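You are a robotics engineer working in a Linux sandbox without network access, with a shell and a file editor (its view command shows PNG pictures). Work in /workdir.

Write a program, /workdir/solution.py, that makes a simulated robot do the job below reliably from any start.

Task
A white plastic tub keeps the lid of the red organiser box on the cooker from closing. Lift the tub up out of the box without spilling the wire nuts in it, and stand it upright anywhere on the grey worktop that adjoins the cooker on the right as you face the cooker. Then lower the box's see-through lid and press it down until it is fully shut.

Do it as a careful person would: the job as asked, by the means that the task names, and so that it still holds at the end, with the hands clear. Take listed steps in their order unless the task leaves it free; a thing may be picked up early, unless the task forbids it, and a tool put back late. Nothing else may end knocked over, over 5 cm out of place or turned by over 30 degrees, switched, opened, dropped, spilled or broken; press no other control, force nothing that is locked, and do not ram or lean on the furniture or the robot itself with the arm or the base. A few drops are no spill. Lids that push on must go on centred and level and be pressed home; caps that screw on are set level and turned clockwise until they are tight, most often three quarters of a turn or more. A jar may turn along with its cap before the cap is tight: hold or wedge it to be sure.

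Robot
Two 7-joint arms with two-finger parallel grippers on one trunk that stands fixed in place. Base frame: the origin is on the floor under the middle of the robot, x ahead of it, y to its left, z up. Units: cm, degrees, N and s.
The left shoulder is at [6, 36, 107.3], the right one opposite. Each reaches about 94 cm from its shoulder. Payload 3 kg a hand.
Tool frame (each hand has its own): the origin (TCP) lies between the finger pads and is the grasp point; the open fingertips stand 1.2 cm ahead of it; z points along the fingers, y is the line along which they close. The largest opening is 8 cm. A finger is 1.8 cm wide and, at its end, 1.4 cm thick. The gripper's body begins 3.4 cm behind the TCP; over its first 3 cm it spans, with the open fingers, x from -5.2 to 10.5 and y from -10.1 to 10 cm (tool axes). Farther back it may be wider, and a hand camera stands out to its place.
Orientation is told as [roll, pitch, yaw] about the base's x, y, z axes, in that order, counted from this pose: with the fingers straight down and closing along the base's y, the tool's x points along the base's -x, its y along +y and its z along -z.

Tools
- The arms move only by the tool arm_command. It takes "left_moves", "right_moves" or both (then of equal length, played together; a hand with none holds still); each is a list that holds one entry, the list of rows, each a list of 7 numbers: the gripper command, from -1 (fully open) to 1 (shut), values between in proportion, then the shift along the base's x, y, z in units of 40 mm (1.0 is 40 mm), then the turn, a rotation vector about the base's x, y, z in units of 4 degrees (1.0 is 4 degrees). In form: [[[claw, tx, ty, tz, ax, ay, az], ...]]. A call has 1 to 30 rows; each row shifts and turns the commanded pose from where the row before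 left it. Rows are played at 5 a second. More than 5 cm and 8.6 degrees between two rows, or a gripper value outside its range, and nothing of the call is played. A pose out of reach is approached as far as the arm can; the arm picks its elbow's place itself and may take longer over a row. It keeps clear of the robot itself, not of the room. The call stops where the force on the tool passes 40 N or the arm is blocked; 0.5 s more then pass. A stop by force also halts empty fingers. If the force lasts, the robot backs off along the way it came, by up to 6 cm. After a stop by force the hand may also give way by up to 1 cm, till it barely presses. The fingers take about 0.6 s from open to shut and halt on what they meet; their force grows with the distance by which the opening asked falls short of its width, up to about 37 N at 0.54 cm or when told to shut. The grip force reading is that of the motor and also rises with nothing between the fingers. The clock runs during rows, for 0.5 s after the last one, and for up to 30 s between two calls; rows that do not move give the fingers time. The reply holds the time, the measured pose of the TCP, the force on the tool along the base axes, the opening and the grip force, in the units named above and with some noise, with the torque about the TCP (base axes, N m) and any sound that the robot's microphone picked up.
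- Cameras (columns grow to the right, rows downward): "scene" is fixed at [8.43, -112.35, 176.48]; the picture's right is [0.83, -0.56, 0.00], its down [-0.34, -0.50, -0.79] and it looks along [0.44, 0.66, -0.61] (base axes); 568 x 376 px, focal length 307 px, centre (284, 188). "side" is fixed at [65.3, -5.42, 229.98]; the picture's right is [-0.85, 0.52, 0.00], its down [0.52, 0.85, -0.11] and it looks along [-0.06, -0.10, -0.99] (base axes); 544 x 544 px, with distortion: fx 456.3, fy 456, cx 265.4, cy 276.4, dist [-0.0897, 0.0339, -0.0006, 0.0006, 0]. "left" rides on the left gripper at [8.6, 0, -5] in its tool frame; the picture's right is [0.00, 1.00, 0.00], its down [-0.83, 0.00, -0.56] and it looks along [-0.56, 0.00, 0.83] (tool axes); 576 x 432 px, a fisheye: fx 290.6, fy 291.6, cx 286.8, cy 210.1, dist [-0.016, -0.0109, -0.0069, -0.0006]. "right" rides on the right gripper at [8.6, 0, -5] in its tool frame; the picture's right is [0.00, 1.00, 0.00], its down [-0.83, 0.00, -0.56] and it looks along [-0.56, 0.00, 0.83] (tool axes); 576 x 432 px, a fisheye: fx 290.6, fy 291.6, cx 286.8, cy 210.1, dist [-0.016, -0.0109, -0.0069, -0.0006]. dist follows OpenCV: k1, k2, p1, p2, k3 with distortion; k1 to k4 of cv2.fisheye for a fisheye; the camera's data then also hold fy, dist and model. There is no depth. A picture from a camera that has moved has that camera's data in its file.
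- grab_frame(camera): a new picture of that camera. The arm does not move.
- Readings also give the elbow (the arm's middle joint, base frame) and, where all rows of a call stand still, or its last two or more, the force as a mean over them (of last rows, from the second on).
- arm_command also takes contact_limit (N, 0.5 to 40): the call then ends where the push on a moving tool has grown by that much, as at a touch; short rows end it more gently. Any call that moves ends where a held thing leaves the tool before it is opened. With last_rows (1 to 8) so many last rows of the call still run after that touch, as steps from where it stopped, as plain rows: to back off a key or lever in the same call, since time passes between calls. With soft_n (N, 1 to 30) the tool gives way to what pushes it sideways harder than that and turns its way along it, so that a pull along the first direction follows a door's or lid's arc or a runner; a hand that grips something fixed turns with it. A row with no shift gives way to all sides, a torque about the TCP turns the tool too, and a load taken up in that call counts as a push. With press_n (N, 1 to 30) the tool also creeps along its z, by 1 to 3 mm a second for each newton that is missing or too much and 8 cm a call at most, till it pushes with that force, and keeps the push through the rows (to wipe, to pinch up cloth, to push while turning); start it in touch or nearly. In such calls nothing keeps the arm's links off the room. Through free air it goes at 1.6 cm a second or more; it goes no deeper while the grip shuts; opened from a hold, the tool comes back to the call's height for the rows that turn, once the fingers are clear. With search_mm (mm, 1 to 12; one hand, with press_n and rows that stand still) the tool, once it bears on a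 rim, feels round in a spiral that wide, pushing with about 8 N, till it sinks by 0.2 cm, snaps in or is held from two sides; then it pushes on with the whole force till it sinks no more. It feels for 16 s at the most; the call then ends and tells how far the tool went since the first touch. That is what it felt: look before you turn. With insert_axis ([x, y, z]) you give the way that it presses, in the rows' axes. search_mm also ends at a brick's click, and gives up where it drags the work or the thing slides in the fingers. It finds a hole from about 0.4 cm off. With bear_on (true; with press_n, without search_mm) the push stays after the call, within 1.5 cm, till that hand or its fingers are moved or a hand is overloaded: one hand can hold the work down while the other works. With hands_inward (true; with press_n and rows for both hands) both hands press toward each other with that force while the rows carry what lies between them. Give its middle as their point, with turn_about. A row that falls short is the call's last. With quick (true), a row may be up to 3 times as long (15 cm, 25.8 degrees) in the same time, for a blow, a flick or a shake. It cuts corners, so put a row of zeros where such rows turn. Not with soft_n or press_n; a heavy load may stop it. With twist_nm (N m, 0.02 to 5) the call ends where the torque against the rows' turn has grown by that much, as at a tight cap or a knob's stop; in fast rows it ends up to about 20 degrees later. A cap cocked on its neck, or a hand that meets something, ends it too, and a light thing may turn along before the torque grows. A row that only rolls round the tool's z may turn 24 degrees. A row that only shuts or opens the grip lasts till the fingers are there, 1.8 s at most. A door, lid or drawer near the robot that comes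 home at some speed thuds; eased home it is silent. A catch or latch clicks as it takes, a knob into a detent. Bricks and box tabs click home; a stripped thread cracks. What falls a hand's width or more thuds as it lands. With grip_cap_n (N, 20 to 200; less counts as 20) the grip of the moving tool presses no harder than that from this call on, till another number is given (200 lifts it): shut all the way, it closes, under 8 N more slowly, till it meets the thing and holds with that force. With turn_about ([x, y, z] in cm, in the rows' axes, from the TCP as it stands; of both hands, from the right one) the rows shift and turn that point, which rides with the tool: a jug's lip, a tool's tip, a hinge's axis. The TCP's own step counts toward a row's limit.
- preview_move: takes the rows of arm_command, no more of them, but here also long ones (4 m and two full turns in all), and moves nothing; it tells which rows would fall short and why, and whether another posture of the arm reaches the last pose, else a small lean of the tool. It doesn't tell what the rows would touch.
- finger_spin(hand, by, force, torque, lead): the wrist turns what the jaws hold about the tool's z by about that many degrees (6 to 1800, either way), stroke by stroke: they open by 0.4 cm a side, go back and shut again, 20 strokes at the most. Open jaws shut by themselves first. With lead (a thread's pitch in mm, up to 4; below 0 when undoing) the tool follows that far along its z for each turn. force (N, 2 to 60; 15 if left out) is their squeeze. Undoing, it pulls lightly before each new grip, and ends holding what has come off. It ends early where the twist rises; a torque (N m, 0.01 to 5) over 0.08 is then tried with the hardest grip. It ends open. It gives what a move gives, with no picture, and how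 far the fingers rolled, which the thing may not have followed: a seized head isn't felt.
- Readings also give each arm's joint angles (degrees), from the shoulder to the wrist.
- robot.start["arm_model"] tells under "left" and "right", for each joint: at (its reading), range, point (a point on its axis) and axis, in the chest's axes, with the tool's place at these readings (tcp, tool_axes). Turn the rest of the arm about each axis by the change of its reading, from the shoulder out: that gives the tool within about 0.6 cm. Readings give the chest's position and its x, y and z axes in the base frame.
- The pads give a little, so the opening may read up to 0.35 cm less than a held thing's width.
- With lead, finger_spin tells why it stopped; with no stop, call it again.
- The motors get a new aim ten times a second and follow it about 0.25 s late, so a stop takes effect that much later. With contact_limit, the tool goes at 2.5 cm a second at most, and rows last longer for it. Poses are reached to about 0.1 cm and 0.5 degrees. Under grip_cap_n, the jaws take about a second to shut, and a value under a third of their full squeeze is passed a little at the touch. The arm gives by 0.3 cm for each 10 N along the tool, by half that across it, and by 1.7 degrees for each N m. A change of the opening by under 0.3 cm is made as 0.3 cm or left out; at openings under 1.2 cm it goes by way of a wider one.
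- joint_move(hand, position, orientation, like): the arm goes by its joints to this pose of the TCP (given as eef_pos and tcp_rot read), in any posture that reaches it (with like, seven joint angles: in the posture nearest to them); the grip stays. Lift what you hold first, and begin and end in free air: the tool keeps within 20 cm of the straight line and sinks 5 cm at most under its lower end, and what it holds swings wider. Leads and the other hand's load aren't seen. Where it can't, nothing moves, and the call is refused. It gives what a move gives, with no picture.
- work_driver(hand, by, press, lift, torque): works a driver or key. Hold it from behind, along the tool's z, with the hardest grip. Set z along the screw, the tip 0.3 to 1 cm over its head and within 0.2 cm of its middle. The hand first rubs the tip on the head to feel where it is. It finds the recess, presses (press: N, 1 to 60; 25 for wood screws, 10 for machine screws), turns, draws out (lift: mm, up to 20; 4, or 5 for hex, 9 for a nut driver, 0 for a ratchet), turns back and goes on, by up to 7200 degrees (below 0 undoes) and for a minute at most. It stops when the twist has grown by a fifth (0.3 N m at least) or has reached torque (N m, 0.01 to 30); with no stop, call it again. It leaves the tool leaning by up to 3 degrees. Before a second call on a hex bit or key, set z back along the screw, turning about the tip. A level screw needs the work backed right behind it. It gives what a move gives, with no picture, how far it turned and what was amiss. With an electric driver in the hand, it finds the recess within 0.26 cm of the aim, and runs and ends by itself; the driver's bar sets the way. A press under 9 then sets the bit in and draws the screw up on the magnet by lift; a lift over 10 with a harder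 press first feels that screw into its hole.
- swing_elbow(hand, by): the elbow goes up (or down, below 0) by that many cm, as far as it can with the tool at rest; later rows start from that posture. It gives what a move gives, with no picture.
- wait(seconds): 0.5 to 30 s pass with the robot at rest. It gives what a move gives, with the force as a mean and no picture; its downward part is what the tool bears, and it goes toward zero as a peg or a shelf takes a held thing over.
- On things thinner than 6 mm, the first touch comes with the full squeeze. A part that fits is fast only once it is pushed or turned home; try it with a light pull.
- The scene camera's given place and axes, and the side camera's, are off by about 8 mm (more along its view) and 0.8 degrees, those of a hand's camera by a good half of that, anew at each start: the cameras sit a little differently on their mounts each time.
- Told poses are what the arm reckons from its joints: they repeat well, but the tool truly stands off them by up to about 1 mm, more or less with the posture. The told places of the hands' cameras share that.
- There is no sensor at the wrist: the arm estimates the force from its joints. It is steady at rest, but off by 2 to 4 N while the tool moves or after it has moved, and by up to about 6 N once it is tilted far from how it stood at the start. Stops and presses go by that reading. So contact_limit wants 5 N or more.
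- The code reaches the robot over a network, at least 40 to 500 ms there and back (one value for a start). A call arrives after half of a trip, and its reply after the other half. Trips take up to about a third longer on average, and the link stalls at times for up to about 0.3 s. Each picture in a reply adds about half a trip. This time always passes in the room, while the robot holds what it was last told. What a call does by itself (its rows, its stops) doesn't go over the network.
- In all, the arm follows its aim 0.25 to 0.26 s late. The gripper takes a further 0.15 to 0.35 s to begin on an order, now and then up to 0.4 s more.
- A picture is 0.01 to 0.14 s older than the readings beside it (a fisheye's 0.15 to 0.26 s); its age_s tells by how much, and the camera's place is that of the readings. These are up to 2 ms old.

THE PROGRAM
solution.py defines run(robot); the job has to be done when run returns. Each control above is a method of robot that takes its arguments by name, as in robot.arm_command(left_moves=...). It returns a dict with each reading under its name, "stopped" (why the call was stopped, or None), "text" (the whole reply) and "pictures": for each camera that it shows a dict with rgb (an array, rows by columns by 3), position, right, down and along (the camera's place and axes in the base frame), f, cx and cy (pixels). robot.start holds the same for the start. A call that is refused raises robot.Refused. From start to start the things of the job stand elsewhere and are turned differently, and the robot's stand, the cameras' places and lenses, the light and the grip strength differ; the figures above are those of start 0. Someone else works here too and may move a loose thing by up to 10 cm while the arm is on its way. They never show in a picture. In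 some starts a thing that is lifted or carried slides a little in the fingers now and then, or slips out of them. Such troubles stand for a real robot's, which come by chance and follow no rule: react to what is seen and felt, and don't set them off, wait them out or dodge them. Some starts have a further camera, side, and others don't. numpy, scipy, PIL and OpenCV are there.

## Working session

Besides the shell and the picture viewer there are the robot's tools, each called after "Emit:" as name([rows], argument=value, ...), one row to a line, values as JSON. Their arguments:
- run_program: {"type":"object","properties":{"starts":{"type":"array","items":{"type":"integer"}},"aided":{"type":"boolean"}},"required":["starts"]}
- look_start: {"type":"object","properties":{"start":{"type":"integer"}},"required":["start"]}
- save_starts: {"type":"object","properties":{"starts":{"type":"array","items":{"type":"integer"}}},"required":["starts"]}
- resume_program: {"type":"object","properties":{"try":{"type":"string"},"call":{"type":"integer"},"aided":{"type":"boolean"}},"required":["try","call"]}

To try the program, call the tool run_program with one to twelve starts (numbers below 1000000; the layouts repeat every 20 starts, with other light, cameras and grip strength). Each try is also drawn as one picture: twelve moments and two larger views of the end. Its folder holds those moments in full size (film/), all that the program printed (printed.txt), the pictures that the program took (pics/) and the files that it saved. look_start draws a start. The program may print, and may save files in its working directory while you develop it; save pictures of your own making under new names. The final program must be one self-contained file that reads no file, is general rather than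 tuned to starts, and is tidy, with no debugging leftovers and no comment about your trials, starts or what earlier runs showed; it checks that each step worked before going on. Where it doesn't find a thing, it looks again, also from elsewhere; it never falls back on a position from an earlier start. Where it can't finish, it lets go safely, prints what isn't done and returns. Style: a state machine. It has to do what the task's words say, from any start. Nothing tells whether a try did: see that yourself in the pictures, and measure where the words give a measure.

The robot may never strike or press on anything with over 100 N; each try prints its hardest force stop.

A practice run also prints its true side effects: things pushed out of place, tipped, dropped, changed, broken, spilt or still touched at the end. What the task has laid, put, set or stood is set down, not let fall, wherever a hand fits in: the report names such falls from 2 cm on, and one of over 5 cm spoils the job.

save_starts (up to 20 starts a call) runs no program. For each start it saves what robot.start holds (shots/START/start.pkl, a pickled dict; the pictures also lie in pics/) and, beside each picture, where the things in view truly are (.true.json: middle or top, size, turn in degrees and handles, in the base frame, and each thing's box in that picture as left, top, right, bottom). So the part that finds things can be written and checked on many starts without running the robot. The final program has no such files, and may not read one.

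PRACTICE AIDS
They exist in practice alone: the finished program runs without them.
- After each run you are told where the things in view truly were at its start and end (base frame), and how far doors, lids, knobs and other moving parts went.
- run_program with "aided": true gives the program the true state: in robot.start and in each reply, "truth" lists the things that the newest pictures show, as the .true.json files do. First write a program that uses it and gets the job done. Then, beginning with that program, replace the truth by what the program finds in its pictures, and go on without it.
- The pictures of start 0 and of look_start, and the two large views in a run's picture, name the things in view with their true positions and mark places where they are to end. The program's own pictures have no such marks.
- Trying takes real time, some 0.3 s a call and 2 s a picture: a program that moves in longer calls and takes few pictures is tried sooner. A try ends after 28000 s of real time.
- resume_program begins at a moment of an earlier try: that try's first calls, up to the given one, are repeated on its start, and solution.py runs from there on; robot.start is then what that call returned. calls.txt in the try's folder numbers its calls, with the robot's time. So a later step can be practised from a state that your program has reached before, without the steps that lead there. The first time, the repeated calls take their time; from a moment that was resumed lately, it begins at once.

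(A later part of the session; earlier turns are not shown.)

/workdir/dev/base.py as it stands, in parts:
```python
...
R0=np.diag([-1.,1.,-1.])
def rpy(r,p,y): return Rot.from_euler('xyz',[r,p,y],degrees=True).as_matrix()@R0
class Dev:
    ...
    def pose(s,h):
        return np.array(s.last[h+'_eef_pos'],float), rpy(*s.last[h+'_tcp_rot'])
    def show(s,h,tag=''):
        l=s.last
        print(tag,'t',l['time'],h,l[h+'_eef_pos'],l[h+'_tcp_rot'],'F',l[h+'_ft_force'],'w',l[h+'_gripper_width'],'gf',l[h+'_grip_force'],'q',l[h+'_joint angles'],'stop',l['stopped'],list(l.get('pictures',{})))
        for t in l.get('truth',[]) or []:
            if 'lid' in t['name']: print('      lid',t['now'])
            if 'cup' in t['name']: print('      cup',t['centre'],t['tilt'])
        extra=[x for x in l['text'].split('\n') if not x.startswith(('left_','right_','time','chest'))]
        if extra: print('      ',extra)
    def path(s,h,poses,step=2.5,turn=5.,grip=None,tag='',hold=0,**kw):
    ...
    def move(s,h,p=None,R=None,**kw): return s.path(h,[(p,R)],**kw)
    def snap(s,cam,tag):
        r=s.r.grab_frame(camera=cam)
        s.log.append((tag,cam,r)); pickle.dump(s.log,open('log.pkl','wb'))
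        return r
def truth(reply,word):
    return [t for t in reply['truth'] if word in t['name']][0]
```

View /workdir/v/z.png

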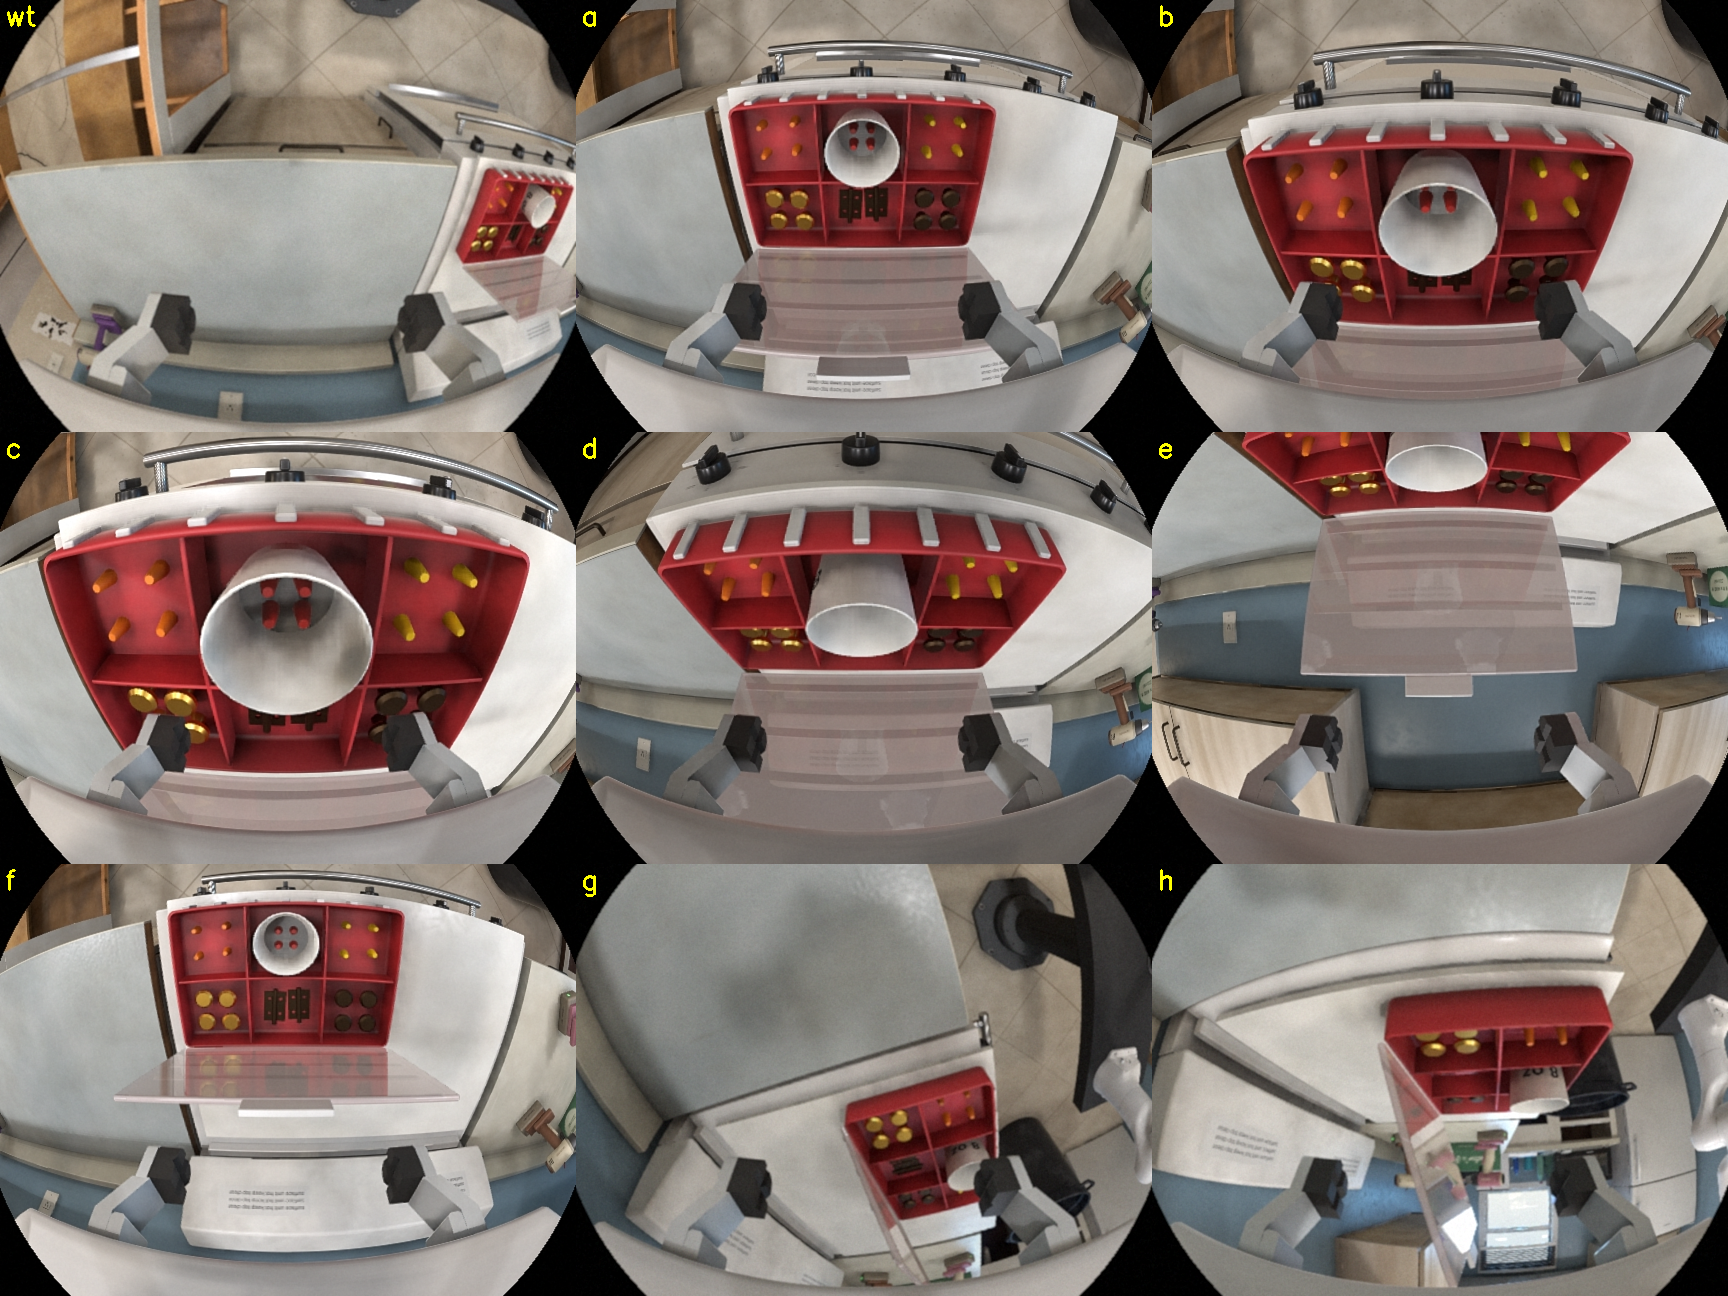

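```bash
cd /workdir; cat > dev/cam.py <<'EOF'
import numpy as np, cv2, pickle, json, glob
def project(pic,P):
    P=np.asarray(P,float); d=P-pic['position']
    x,y,z=d@pic['right'],d@pic['down'],d@pic['along']
    f=pic['f']; fy=pic.get('fy',f); k=pic.get('dist')
    if pic.get('model')=='fisheye':
        r=np.hypot(x,y)+1e-12; th=np.arctan2(r,z); t2=th*th
        s=th*(1+t2*(k[0]+t2*(k[1]+t2*(k[2]+t2*k[3]))))/r
        u,v=x*s,y*s
    else:
        u,v=x/z,y/z
        if k is not None:
            r2=u*u+v*v; s=1+r2*(k[0]+r2*(k[1]+r2*k[4]))
            u,v=u*s+2*k[2]*u*v+k[3]*(r2+2*u*u),v*s+k[2]*(r2+2*v*v)+2*k[3]*u*v
    return np.stack([f*u+pic['cx'],fy*v+pic['cy']],-1)
def rays(pic,uv):
    uv=np.asarray(uv,float); a=(uv[...,0]-pic['cx'])/pic['f']; b=(uv[...,1]-pic['cy'])/pic['fy']; k=pic['dist']
    rd=np.hypot(a,b)+1e-12; th=rd.copy()
    for _ in range(12):
        t2=th*th; th=rd/(1+t2*(k[0]+t2*(k[1]+t2*(k[2]+t2*k[3]))))
    s=np.sin(th)/rd
    return (a*s)[...,None]*pic['right']+(b*s)[...,None]*pic['down']+np.cos(th)[...,None]*pic['along']
def ortho(pic,z,x0,x1,y0,y1,res):
    xs=np.arange(x1,x0,-res); ys=np.arange(y1,y0,-res)
    X,Y=np.meshgrid(xs,ys,indexing='ij')
    uv=project(pic,np.stack([X,Y,np.full_like(X,z)],-1)).astype(np.float32)
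    return cv2.remap(pic['rgb'][:,:,::-1],uv[...,0],uv[...,1],cv2.INTER_CUBIC)
def grid(im,x0,x1,y0,y1,res,step=10):
    for x in np.arange(np.ceil(x0/step)*step,x1,step):
        r=int((x1-x)/res); cv2.line(im,(0,r),(12,r),(0,255,255),1); cv2.putText(im,str(int(x)),(14,r+4),0,0.4,(0,255,255),1)
        for y in np.arange(np.ceil(y0/step)*step,y1,step): cv2.circle(im,(int((y1-y)/res),r),1,(0,255,255),-1)
    for y in np.arange(np.ceil(y0/step)*step,y1,step):
        c=int((y1-y)/res); cv2.putText(im,str(int(y)),(c-10,12),0,0.4,(0,255,255),1)
    return im
def start(s): return pickle.load(open(f'/workdir/shots/{s}/start.pkl','rb'))
def things(s):
    T={}
    for f in glob.glob(f'/workdir/shots/{s}/pics/*.true.json'):
        for t in json.load(open(f))['things']: T[t['name']]=t
    return T
EOF
cd dev; python3 -c "
from cam import *
a=(40,130,-110,60,0.15)
ims=[grid(ortho(start(s)['pictures']['right'],92.2,*a),*a) for s in (0,7)]
cv2.imwrite('../v/z.png',np.vstack(ims))
"
```

```text
(no output)
```

View /workdir/v/z.png

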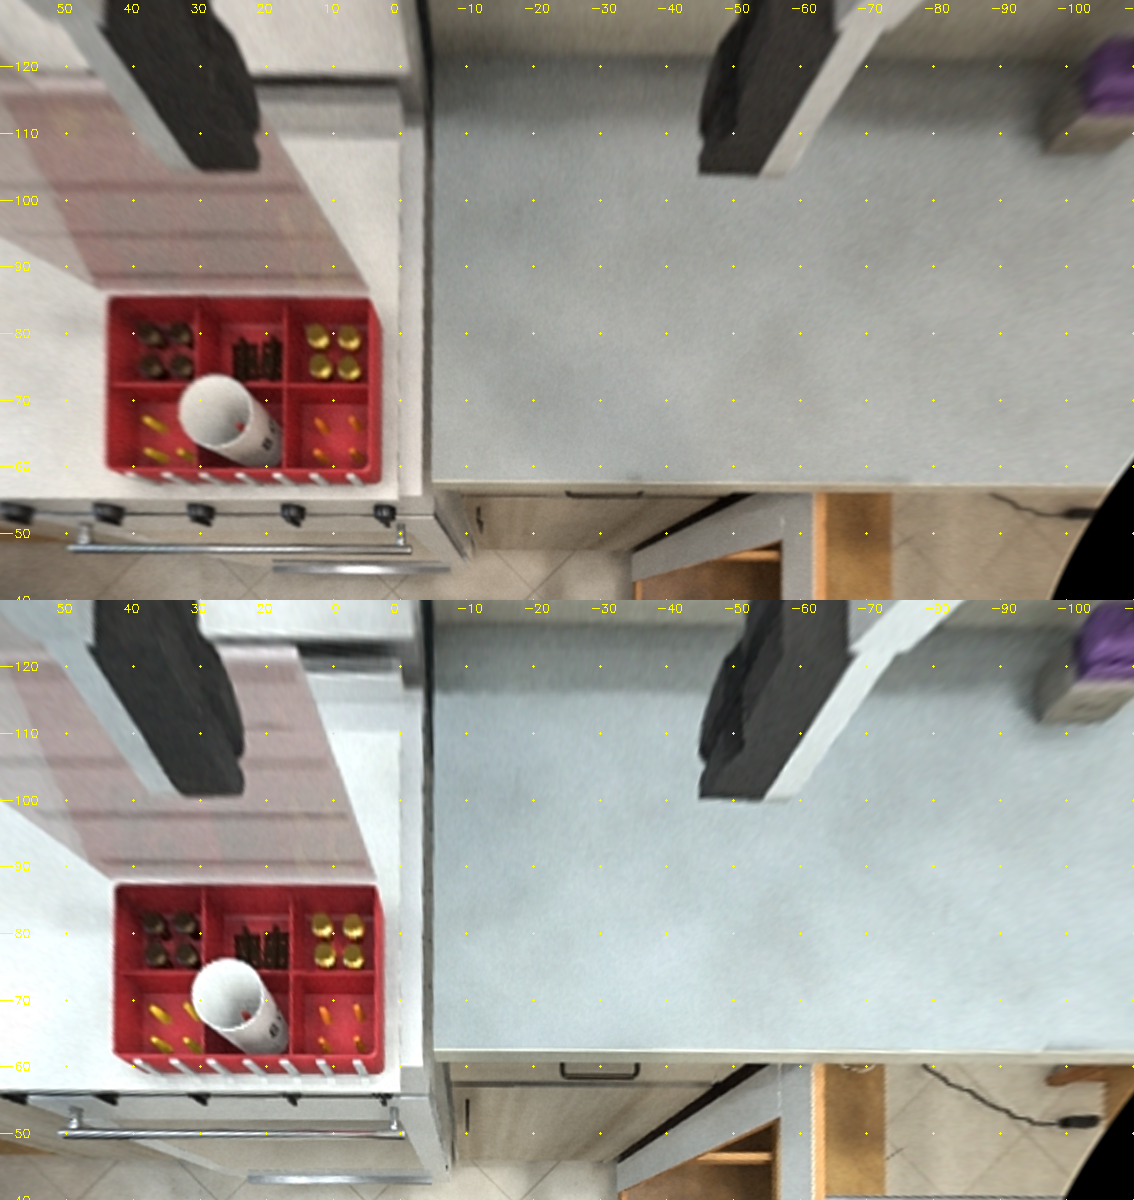

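```bash
cd /workdir/dev; cat > ov.py <<'EOF'
from cam import *
L={t:r['pictures'][c] for t,c,r in pickle.load(open('../runs/002_start0/log.pkl','rb')) if c in('left','right')}
def draw(im,pic,P,col,k,off):
    uv=(project(pic,P)+0.5-off)*k-0.5
    for p in uv: cv2.circle(im,(int(round(p[0])),int(round(p[1]))),0,col,-1)
def seg(a,b,n=60): return np.linspace(a,b,n)
a=np.linspace(0,2*np.pi,90)
def circ(c,r): return np.c_[c[0]+r*np.cos(a),c[1]+r*np.sin(a),np.full_like(a,c[2])]
P=[circ((63,20,101.2),4.5),circ((63,20,93.4),3.6)]
c=[(56.45,2,97.7),(56.45,38,97.7),(80.95,38,97.7),(80.95,2,97.7)]
P+=[seg(c[i],c[(i+1)%4]) for i in range(4)]
u=np.array([-np.cos(np.radians(72)),0,np.sin(np.radians(72))]); pv=np.array([81.1,20,98.2]); Y=np.array([0,1,0])
c=[pv-18*Y,pv+18*Y,pv+18*Y+24.7*u,pv-18*Y+24.7*u]
P+=[seg(c[i],c[(i+1)%4]) for i in range(4)]
c=[pv-4*Y+24.7*u,pv+4*Y+24.7*u,pv+4*Y+26.8*u,pv-4*Y+26.8*u]
P+=[seg(c[i],c[(i+1)%4],15) for i in range(4)]
P=np.vstack(P); out=[]
for t,(x0,y0) in (('c',(130,60)),('f',(130,30)),('e',(130,20)),('h',(190,110))):
    im=cv2.resize(L[t]['rgb'][y0:y0+250,x0:x0+310,::-1],None,fx=2.6,fy=2.6,interpolation=cv2.INTER_CUBIC)
    draw(im,L[t],P,(0,255,0),2.6,np.array([x0,y0])); out.append(im)
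cv2.imwrite('../v/z.png',np.vstack([np.hstack(out[:2]),np.hstack(out[2:])]))
EOF
python3 ov.py
```

```text
(no output)
```

View /workdir/v/z.png

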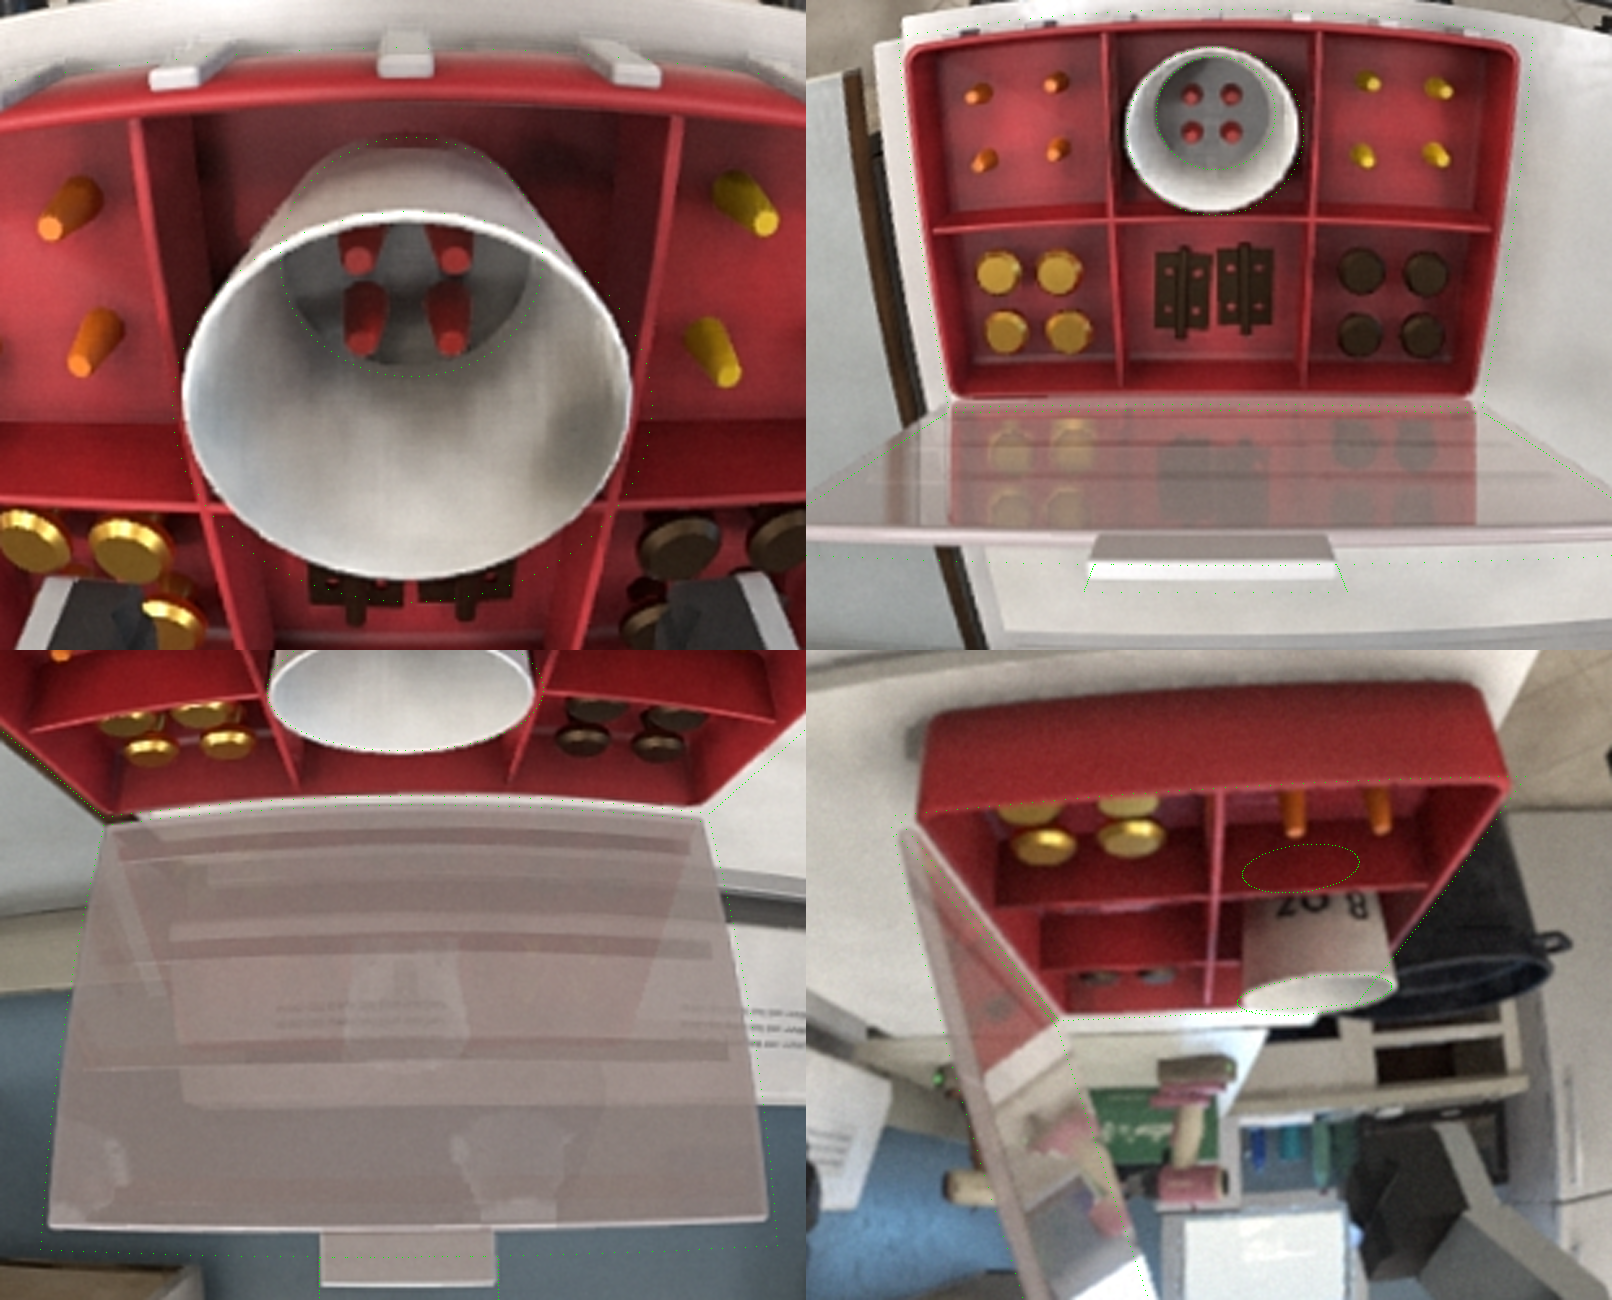

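```bash
cd /workdir; cat > dev/e2.py <<'EOF'
def grasp(rim,psi,th,sgn,depth=1.2,tau=6.4,r=4.35):
    psi,tau=np.radians(psi),np.radians(tau)
    n=np.array([np.cos(psi),np.sin(psi),0]); Z=np.array([0,0,1.])
    g=-n*np.sin(tau)-Z*np.cos(tau); m=n*np.cos(tau)-Z*np.sin(tau)
    z=Rot.from_rotvec(m*np.radians(th)).apply(g); y=sgn*m
    return rim+r*n+depth*g, np.c_[np.cross(y,z),y,z]
def run(robot):
    d=Dev(robot)
    cup=np.array(truth(robot.start,'cup')['centre']); rim=cup+[0,0,4]
    wt=np.array(truth(robot.start,'worktop')['top']); lid=truth(robot.start,'lid')
    d.move('left',[35,45,135],rpy(0,0,0))
    p,R=grasp(rim,165,-12,1)
    print(p,R,Rot.from_matrix(R@R0.T).as_euler('xyz',degrees=True))
    d.path('right',[([48,0,120],R),(p+[0,0,7],R)],grip=0,hold=2); d.snap('right','pre')
    d.move('right',p,R,step=1,hold=2,contact_limit=8); d.snap('right','at')
    d.move('right',grip=1,grip_cap_n=20,hold=6); d.snap('right','shut');d.snap('scene','shut')
    d.move('right',p+[0,0,7],R,step=1,hold=2); d.snap('right','up');d.snap('scene','up')
    spot=np.array([wt[0]-27+10,wt[1]+42-12,wt[2]+8])
    q,Q=grasp(spot,165,-12,1)
    d.path('right',[([q[0],q[1],p[2]+7],R),(q+[0,0,1.2],R)],step=1.5,hold=3); d.snap('right','over')
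    d.move('right',q-[0,0,1],R,step=0.12,contact_limit=5); d.snap('right','down')
    d.last=robot.wait(seconds=0.6); d.show('right'); print(d.last['right_mean force'])
    d.move('right',grip=0.2,hold=4); d.snap('right','open')
    d.move('right',q+[0,0,10],R,step=1.5); d.snap('right','off')
    d.move('right',[45,-35,125],rpy(0,0,0))
    pv=np.array(lid['pivot'])
    def lp(a,r,off):
        a=np.radians(a); return pv+r*np.array([-np.cos(a),0,np.sin(a)])+off*np.array([np.sin(a),0,np.cos(a)])
    R=rpy(0,-25,0)
    d.path('left',[([50,pv[1],132],R),(lp(72,31,-2),R),(lp(72,30,3),R),(lp(72,25.5,2.5),R)],grip=1,hold=2); d.snap('left','behind')
    for a in (70,65,60,55,50,45,40,30,20,10):
        d.move('left',lp(a,25.3,1.4),rpy(0,-25*a/70,0),step=0.8,hold=3,tag=str(a))
        if a in (60,40,20): d.snap('left',str(a)); d.snap('scene',str(a))
    d.move('left',lp(10,23.3,3),rpy(0,0,0),step=0.8,hold=3); d.snap('left','pp')
    d.move('left',lp(0,23.3,0.5),rpy(0,0,0),step=0.2,contact_limit=6); d.snap('left','touch')
    for i in range(6):
        p,R=d.pose('left')
        d.move('left',p-[0,0,0.2],R,step=0.1,hold=3); print(d.last['left_mean force'])
        if d.last['left_mean force'][2]>30: break
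    d.move('left',lp(0,23.3,15),rpy(0,0,0)); d.snap('left','end'); d.snap('scene','end')
EOF
cat dev/base.py dev/e2.py > solution.py; sed -i "s/if extra: print/extra=[x for x in extra if 'joints allow' not in x]\n        if extra: print/" dev/base.py; cat dev/base.py dev/e2.py > solution.py
```

```text
(no output)
```

Emit:
run_program(starts=[0], aided=true)

```text
start 0: the program ran to its end; ended at 88 s after 53 calls; force stops 0; side effects: none; picture: runs/003_start0/film.png
truly, at the start (base frame, cm): empty mixing cup middle [63.0, 20.0, 97.2], turned 0.0 degrees; right worktop top [88.0, -55.0, 92.2], turned 0.0 degrees; screw organiser lid middle [77.2, 20.0, 110.0], turned to 72.0 degrees (shut 0.0, open 100.0)
truly, at the end (base frame, cm): empty mixing cup middle [71.4, -24.4, 96.2], turned -4.0 degrees; right worktop top [88.0, -55.0, 92.2], turned 0.0 degrees; screw organiser lid middle [68.7, 20.0, 98.2], turned to -0.0 degrees (shut 0.0, open 100.0); wire nut middle [60.6, 29.6, 94.4], turned -89.0 degrees; screw organiser middle [68.8, 20.0, 95.2], turned -90.0 degrees; wire nut middle [65.5, 29.5, 94.4], turned -85.0 degrees; wire nut middle [60.7, 34.1, 94.4], turned -90.0 degrees; wire nut middle [65.1, 34.2, 94.4], turned -89.0 degrees; cabinet knob middle [72.9, 29.7, 94.5], turned -96.0 degrees; cabinet knob middle [72.9, 10.1, 94.5], turned -87.0 degrees; old hinge middle [74.9, 22.2, 93.7], turned -88.0 degrees; old hinge middle [75.2, 18.0, 93.7], turned -93.0 degrees; cabinet knob middle [72.7, 6.0, 94.5], turned -88.0 degrees; cabinet knob middle [72.9, 34.0, 94.5], turned -90.0 degrees; range front right knob middle [55.0, 19.9, 85.2], turned to 180.0 degrees (shut 180.0, open 0.0); range back right knob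 middle [55.0, 35.5, 85.2], turned to 180.0 degrees (shut 180.0, open 0.0)
truly, parts that move: screw organiser lid turns from 0 (shut) to 100 (open) degrees: 72 at the start, -0 to 72 on the way, -0 at the end; range front right knob turns from 180 (shut) to 0 (open) degrees: 180 at the start, 180 to 180 on the way, 180 at the end; near base cabinet drawer slides from 0 (shut) to 360 (open) mm: 0 at the start, 0 to 0 on the way, 0 at the end; range oven dial turns from 0 (shut) to 260 (open) degrees: 0 at the start, 0 to 0 on the way, 0 at the end; range back right knob turns from 180 (shut) to 0 (open) degrees: 180 at the start, 180 to 180 on the way, 180 at the end
 0.1] F [1.1, -1.0, -0.2] w 0.0 gf 26.2 q [14.4, -4.8, 3.2, 124.4, -2.2, 53.6, 18.9] stop None []
      cup [71.4, -24.4, 96.2] 0
      lid 19.0
10 t 67.8 left [56.36, 20.04, 104.02] [-0.2, -3.2, -0.4] F [0.0, -0.6, -0.2] w 0.0 gf 26.0 q [14.5, -2.9, 3.2, 127.5, -0.7, 52.2, 17.8] stop None []
      cup [71.4, -24.4, 96.2] 0
      lid 9.3
 t 69.7 left [58.72, 19.99, 105.17] [-0.1, -0.3, 0.1] F [-0.4, -0.1, -0.9] w 0.0 gf 26.4 q [14.1, 1.5, 2.8, 119.7, 0.0, 58.5, 17.0] stop None []
      cup [71.4, -24.4, 96.2] 0
      lid 9.3
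 t 75.5 left [58.1, 20.0, 100.78] [0.1, 0.1, 0.1] F [0.4, -0.3, 1.8] w 0.0 gf 26.5 q [14.1, 3.7, 3.0, 123.7, -0.3, 52.8, 17.4] stop stopped in row 25 (left hand): the force on the tool changed by as much as was asked; the commanded pose now lies on the row's line, as far along as the tool got []
      cup [71.4, -24.4, 96.2] 0
      lid 2.4
       ["stopped in row 25 (left hand): the force on the tool changed by as much as was asked; the commanded pose now lies on the row's line, as far along as the tool got"]
 t 77.4 left [58.1, 20.03, 100.7] [0.1, 0.2, 0.1] F [0.4, -0.3, 4.1] w 0.0 gf 26.8 q [14.1, 3.8, 3.0, 123.8, -0.3, 52.6, 17.4] stop None []
      cup [71.4, -24.4, 96.2] 0
      lid 2.2
[0.38, -0.24, 4.1]
 t 79.2 left [58.09, 20.0, 100.63] [0.1, 0.1, 0.1] F [-1.3, -0.3, 6.3] w 0.0 gf 26.5 q [14.1, 3.8, 3.0, 123.8, -0.3, 52.5, 17.4] stop None []
      cup [71.4, -24.4, 96.2] 0
      lid 2.0
[-1.31, -0.32, 6.35]
 t 81.0 left [58.09, 19.98, 100.51] [0.1, 0.1, 0.1] F [-2.0, 0.3, 8.9] w 0.0 gf 26.7 q [14.1, 3.9, 3.0, 123.9, -0.3, 52.3, 17.4] stop None []
      cup [71.4, -24.4, 96.2] 0
      lid 1.7
[-2.04, 0.3, 8.95]
 t 82.7 left [58.09, 19.98, 100.31] [0.1, 0.1, 0.1] F [-2.7, 1.2, 9.2] w 0.0 gf 26.5 q [14.1, 4.1, 3.0, 124.1, -0.3, 52.1, 17.4] stop None []
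      cup [71.4, -24.4, 96.2] 0
      lid 1.3
[-2.81, 1.26, 9.48]
 t 84.5 left [58.06, 19.99, 100.1] [0.1, 0.1, 0.1] F [-2.7, 0.2, 7.7] w 0.0 gf 26.1 q [14.1, 4.2, 3.0, 124.2, -0.4, 51.8, 17.4] stop None []
      cup [71.4, -24.4, 96.2] 0
      lid 0.7
[-2.78, 0.23, 7.9]
 t 86.3 left [58.07, 20.0, 99.9] [0.1, 0.1, 0.1] F [-1.8, 0.6, 9.1] w 0.0 gf 26.6 q [14.1, 4.4, 3.0, 124.3, -0.4, 51.5, 17.4] stop None []
      cup [71.4, -24.4, 96.2] 0
      lid 0.2
       ['heard: click']
[-1.93, 0.52, 9.28]
 t 88.1 left [57.76, 19.98, 112.85] [0.1, 0.1, 0.1] F [0.3, 0.3, -2.0] w 0.0 gf 27.0 q [13.9, -3.0, 3.3, 113.5, 0.1, 69.6, 17.2] stop None []
      cup [71.4, -24.4, 96.2] 0
      lid -0.0
```

```bash
cd /workdir; sed 's/ q \[[^]]*\]//; s/stop None \[\]//' runs/003_start0/printed.txt | tr -s ' ' | awk '/^ (cup|lid)/{printf "%s",$0;next}{printf "\n%s",$0}' | cut -c1-220 | head -32; cat > dev/mos.py <<'EOF'
import cv2,numpy as np,pickle,sys
L=pickle.load(open(sys.argv[1]+'/log.pkl','rb')); want=sys.argv[2:]
ims=[]
for tag,cam,r in L:
    if f'{cam}:{tag}' in want or not want:
        i=cv2.resize(r['pictures'][cam]['rgb'][:,:,::-1],(480,360),interpolation=cv2.INTER_AREA); cv2.putText(i,tag,(5,25),0,0.9,(0,255,255),2); ims.append(i)
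while len(ims)%3: ims.append(ims[0]*0)
cv2.imwrite('/workdir/v/z.png',np.vstack([np.hstack(ims[r:r+3]) for r in range(0,len(ims),3)]))
EOF
python3 dev/mos.py runs/003_start0 right:pre right:at right:shut right:up scene:up right:over right:off left:behind left:40 scene:40 left:touch left:end
```

```text
 t 3.0 left [35.01, 44.96, 135.05] [-0.1, 0.0, -0.1] F [-0.1, -0.7, 0.1] w 7.99 gf 0.0  cup [63.0, 20.0, 97.2] 0 lid 72.0
[ 58.92742752 21.09124251 100.0074785 ] [[-0.23077723 -0.9599061 0.15912936]
 [-0.95081634 0.25720606 0.17260744]
 [-0.20661597 -0.11146893 -0.97205171]] [ -6.54175381 -11.92411268 76.35728091]
 t 9.4 right [58.83, 21.18, 106.95] [-6.5, -11.9, 76.5] F [-0.5, -1.2, -0.4] w 4.0 gf 0.1  cup [63.0, 20.0, 97.2] 0 lid 72.0
 t 13.3 right [58.91, 21.13, 100.07] [-6.5, -11.9, 76.5] F [-0.7, -0.2, 1.8] w 4.0 gf 0.0  cup [63.0, 20.0, 97.2] 0 lid 72.0
 t 17.0 right [58.95, 21.12, 100.09] [-6.6, -11.9, 76.5] F [-0.7, -1.3, -0.6] w 0.33 gf 18.9  cup [63.0, 20.1, 97.2] 0 lid 72.0
 t 19.6 right [58.91, 21.09, 106.95] [-6.5, -11.9, 76.0] F [-0.6, -0.4, -1.8] w 0.3 gf 17.2  cup [62.9, 20.1, 104.1] 2 lid 72.0
 t 28.8 right [66.98, -23.9, 100.18] [-6.4, -12.0, 76.5] F [-0.7, 0.1, -0.2] w 0.3 gf 18.2  cup [71.1, -24.6, 97.4] 6 lid 72.0
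 t 31.8 right [67.05, -23.9, 99.38] [-6.7, -11.8, 76.4] F [-1.2, -1.1, 1.1] w 0.3 gf 18.3 stop stopped in row 11 (right hand): the force on the tool changed by as much as was asked; the commanded pose now lies on the row
 ["stopped in row 11 (right hand): the force on the tool changed by as much as was asked; the commanded pose now lies on the row's line, as far along as the tool got"]
 t 33.1 right [67.05, -23.9, 99.38] [-6.7, -11.8, 76.4] F [-1.1, -1.1, 1.0] w 0.3 gf 17.9  cup [71.2, -24.6, 96.6] 6 lid 72.0
[-1.16, -1.09, 1.01]
 t 35.1 right [67.05, -23.9, 99.39] [-6.7, -11.8, 76.4] F [-1.2, -1.0, 0.7] w 3.18 gf 0.1  cup [71.4, -24.4, 96.2] 0 lid 72.0
 t 37.2 right [66.84, -23.83, 108.99] [-6.3, -11.9, 76.3] F [-0.8, 0.8, 0.7] w 3.18 gf 0.0  cup [71.4, -24.4, 96.2] 0 lid 72.0
 t 41.1 right [44.94, -35.06, 124.95] [-0.1, -0.1, -0.2] F [0.1, -0.7, -1.9] w 3.18 gf 0.0  cup [71.4, -24.4, 96.2] 0 lid 72.0
 t 47.3 left [75.57, 20.02, 123.15] [-0.1, -24.8, 0.2] F [-0.2, 0.1, 0.5] w 0.0 gf 26.7  cup [71.4, -24.4, 96.2] 0 lid 72.0
70 t 49.2 left [73.75, 19.97, 122.46] [0.2, -25.1, -0.3] F [0.8, -0.1, 0.0] w 0.0 gf 26.2  cup [71.4, -24.4, 96.2] 0 lid 70.0
65 t 51.0 left [71.68, 19.99, 121.72] [-0.1, -23.4, -0.1] F [0.6, 0.3, -0.4] w 0.0 gf 26.1  cup [71.4, -24.4, 96.2] 0 lid 65.3
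60 t 52.7 left [69.71, 20.01, 120.79] [-0.2, -21.4, 0.3] F [0.7, -0.3, -0.2] w 0.0 gf 26.5  cup [71.4, -24.4, 96.2] 0 lid 60.2
55 t 54.8 left [67.78, 20.01, 119.78] [0.5, -19.5, 0.1] F [0.1, 0.1, -0.4] w 0.0 gf 26.3  cup [71.4, -24.4, 96.2] 0 lid 54.9
50 t 56.5 left [65.87, 20.01, 118.5] [-0.3, -17.7, 0.0] F [0.9, 1.5, -0.3] w 0.0 gf 26.4  cup [71.4, -24.4, 96.2] 0 lid 49.3
45 t 58.3 left [64.18, 19.98, 117.09] [0.1, -16.2, -0.1] F [-0.4, 0.7, -1.0] w 0.0 gf 26.6  cup [71.4, -24.4, 96.2] 0 lid 44.2
40 t 60.1 left [62.67, 20.05, 115.51] [0.0, -14.3, 0.0] F [0.3, 0.3, -0.4] w 0.0 gf 26.4  cup [71.4, -24.4, 96.2] 0 lid 39.2
30 t 62.7 left [59.9, 19.95, 112.13] [0.1, -11.0, 0.0] F [0.8, 0.6, -0.6] w 0.0 gf 26.5  cup [71.4, -24.4, 96.2] 0 lid 29.1
20 t 65.1 left [57.82, 19.99, 108.14] [-0.1, -7.1, 0.1] F [1.1, -1.0, -0.2] w 0.0 gf 26.2  cup [71.4, -24.4, 96.2] 0 lid 19.0
10 t 67.8 left [56.36, 20.04, 104.02] [-0.2, -3.2, -0.4] F [0.0, -0.6, -0.2] w 0.0 gf 26.0  cup [71.4, -24.4, 96.2] 0 lid 9.3
 t 69.7 left [58.72, 19.99, 105.17] [-0.1, -0.3, 0.1] F [-0.4, -0.1, -0.9] w 0.0 gf 26.4  cup [71.4, -24.4, 96.2] 0 lid 9.3
 t 75.5 left [58.1, 20.0, 100.78] [0.1, 0.1, 0.1] F [0.4, -0.3, 1.8] w 0.0 gf 26.5 stop stopped in row 25 (left hand): the force on the tool changed by as much as was asked; the commanded pose now lies on the row's line,
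 ["stopped in row 25 (left hand): the force on the tool changed by as much as was asked; the commanded pose now lies on the row's line, as far along as the tool got"]
 t 77.4 left [58.1, 20.03, 100.7] [0.1, 0.2, 0.1] F [0.4, -0.3, 4.1] w 0.0 gf 26.8  cup [71.4, -24.4, 96.2] 0 lid 2.2
```

View /workdir/v/z.png

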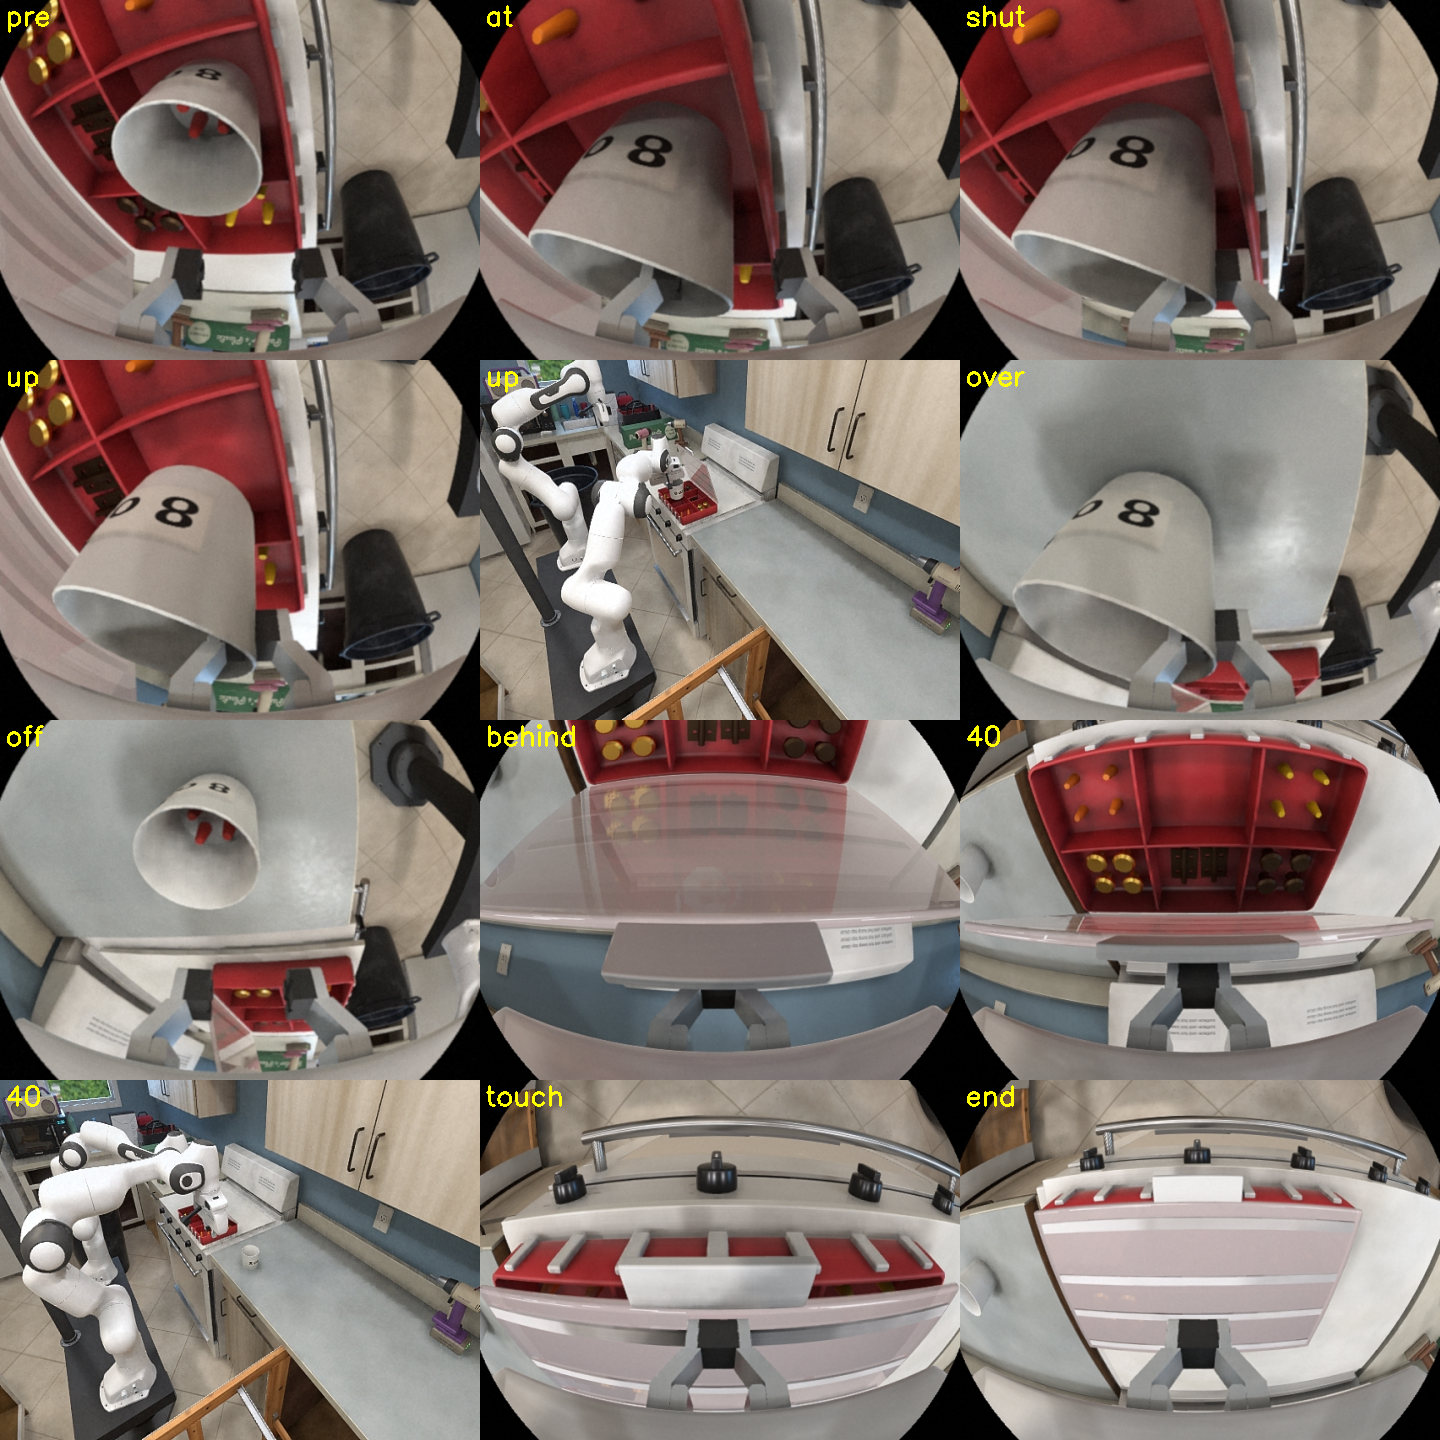

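```bash
cd /workdir; cat > dev/e3.py <<'EOF'
def grasp(rim,psi,th,sgn,depth=1.4,tau=6.4,r=4.35):
    psi,tau=np.radians(psi),np.radians(tau)
    n=np.array([np.cos(psi),np.sin(psi),0]); Z=np.array([0,0,1.])
    g=-n*np.sin(tau)-Z*np.cos(tau); m=n*np.cos(tau)-Z*np.sin(tau)
    z=Rot.from_rotvec(m*np.radians(th)).apply(g); y=sgn*m
    return rim+r*n+depth*g, np.c_[np.cross(y,z),y,z]
def run(robot):
    d=Dev(robot)
    def show(h,tag=''):
        l=d.last; c=[t for t in l['truth'] if 'cup' in t['name']]; b=[t for t in l['truth'] if t['name']=='screw organiser']
        print(tag,l['time'],l[h+'_eef_pos'],'Fz',l[h+'_ft_force'][2],'w',l[h+'_gripper_width'],'gf',l[h+'_grip_force'],'cup',c and (c[0]['centre'],c[0]['tilt']),'box',b and b[0]['centre'],(l['stopped'] or '')[:150],l.get('heard',''))
    d.show=show
    cup=np.array(truth(robot.start,'cup')['centre']); rim=cup+[0,0,4]
    wt=np.array(truth(robot.start,'worktop')['top']); lid=truth(robot.start,'lid')
    d.move('left',[35,45,135],rpy(0,0,0),tag='park')
    p,R=grasp(rim,180,-12,1)
    d.path('right',[([48,0,120],R),(p+[0,0,7],R)],grip=0.1,hold=2,tag='pre'); d.snap('right','pre')
    rim=np.array(truth(d.last,'cup')['centre'])+[0,0,4]; p,R=grasp(rim,180,-12,1)
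    d.path('right',[(p+[0,0,5],R),(p,R)],step=1,hold=2,contact_limit=8,tag='at')
    d.move('right',grip=1,grip_cap_n=20,hold=6,tag='shut')
    d.move('right',p+[0,0,7],R,step=1,tag='up')
    spot=np.array([wt[0]-27+10,wt[1]+42-8,wt[2]+8])
    q,Q=grasp(spot,180,-12,1)
    for k in (1,2,3):
        if d.last['right_gripper_width']<0.1: break
        d.move('right',p+[0,-8.5*k,7],R,step=1.5,tag='carry')
    if d.last['right_gripper_width']>0.1:
        d.path('right',[(q+[0,0,2.5],R)],step=1.5,hold=2,tag='over')
    if d.last['right_gripper_width']>0.1:
        d.move('right',q-[0,0,1.5],R,step=0.14,contact_limit=5,tag='down')
    d.move('right',grip=0.2,hold=4,tag='open')
    d.move('right',d.pose('right')[0]+[0,0,10],R,step=1.5,hold=2,tag='off'); d.snap('right','off')
EOF
cat dev/base.py dev/e3.py > solution.py
```

```text
(no output)
```

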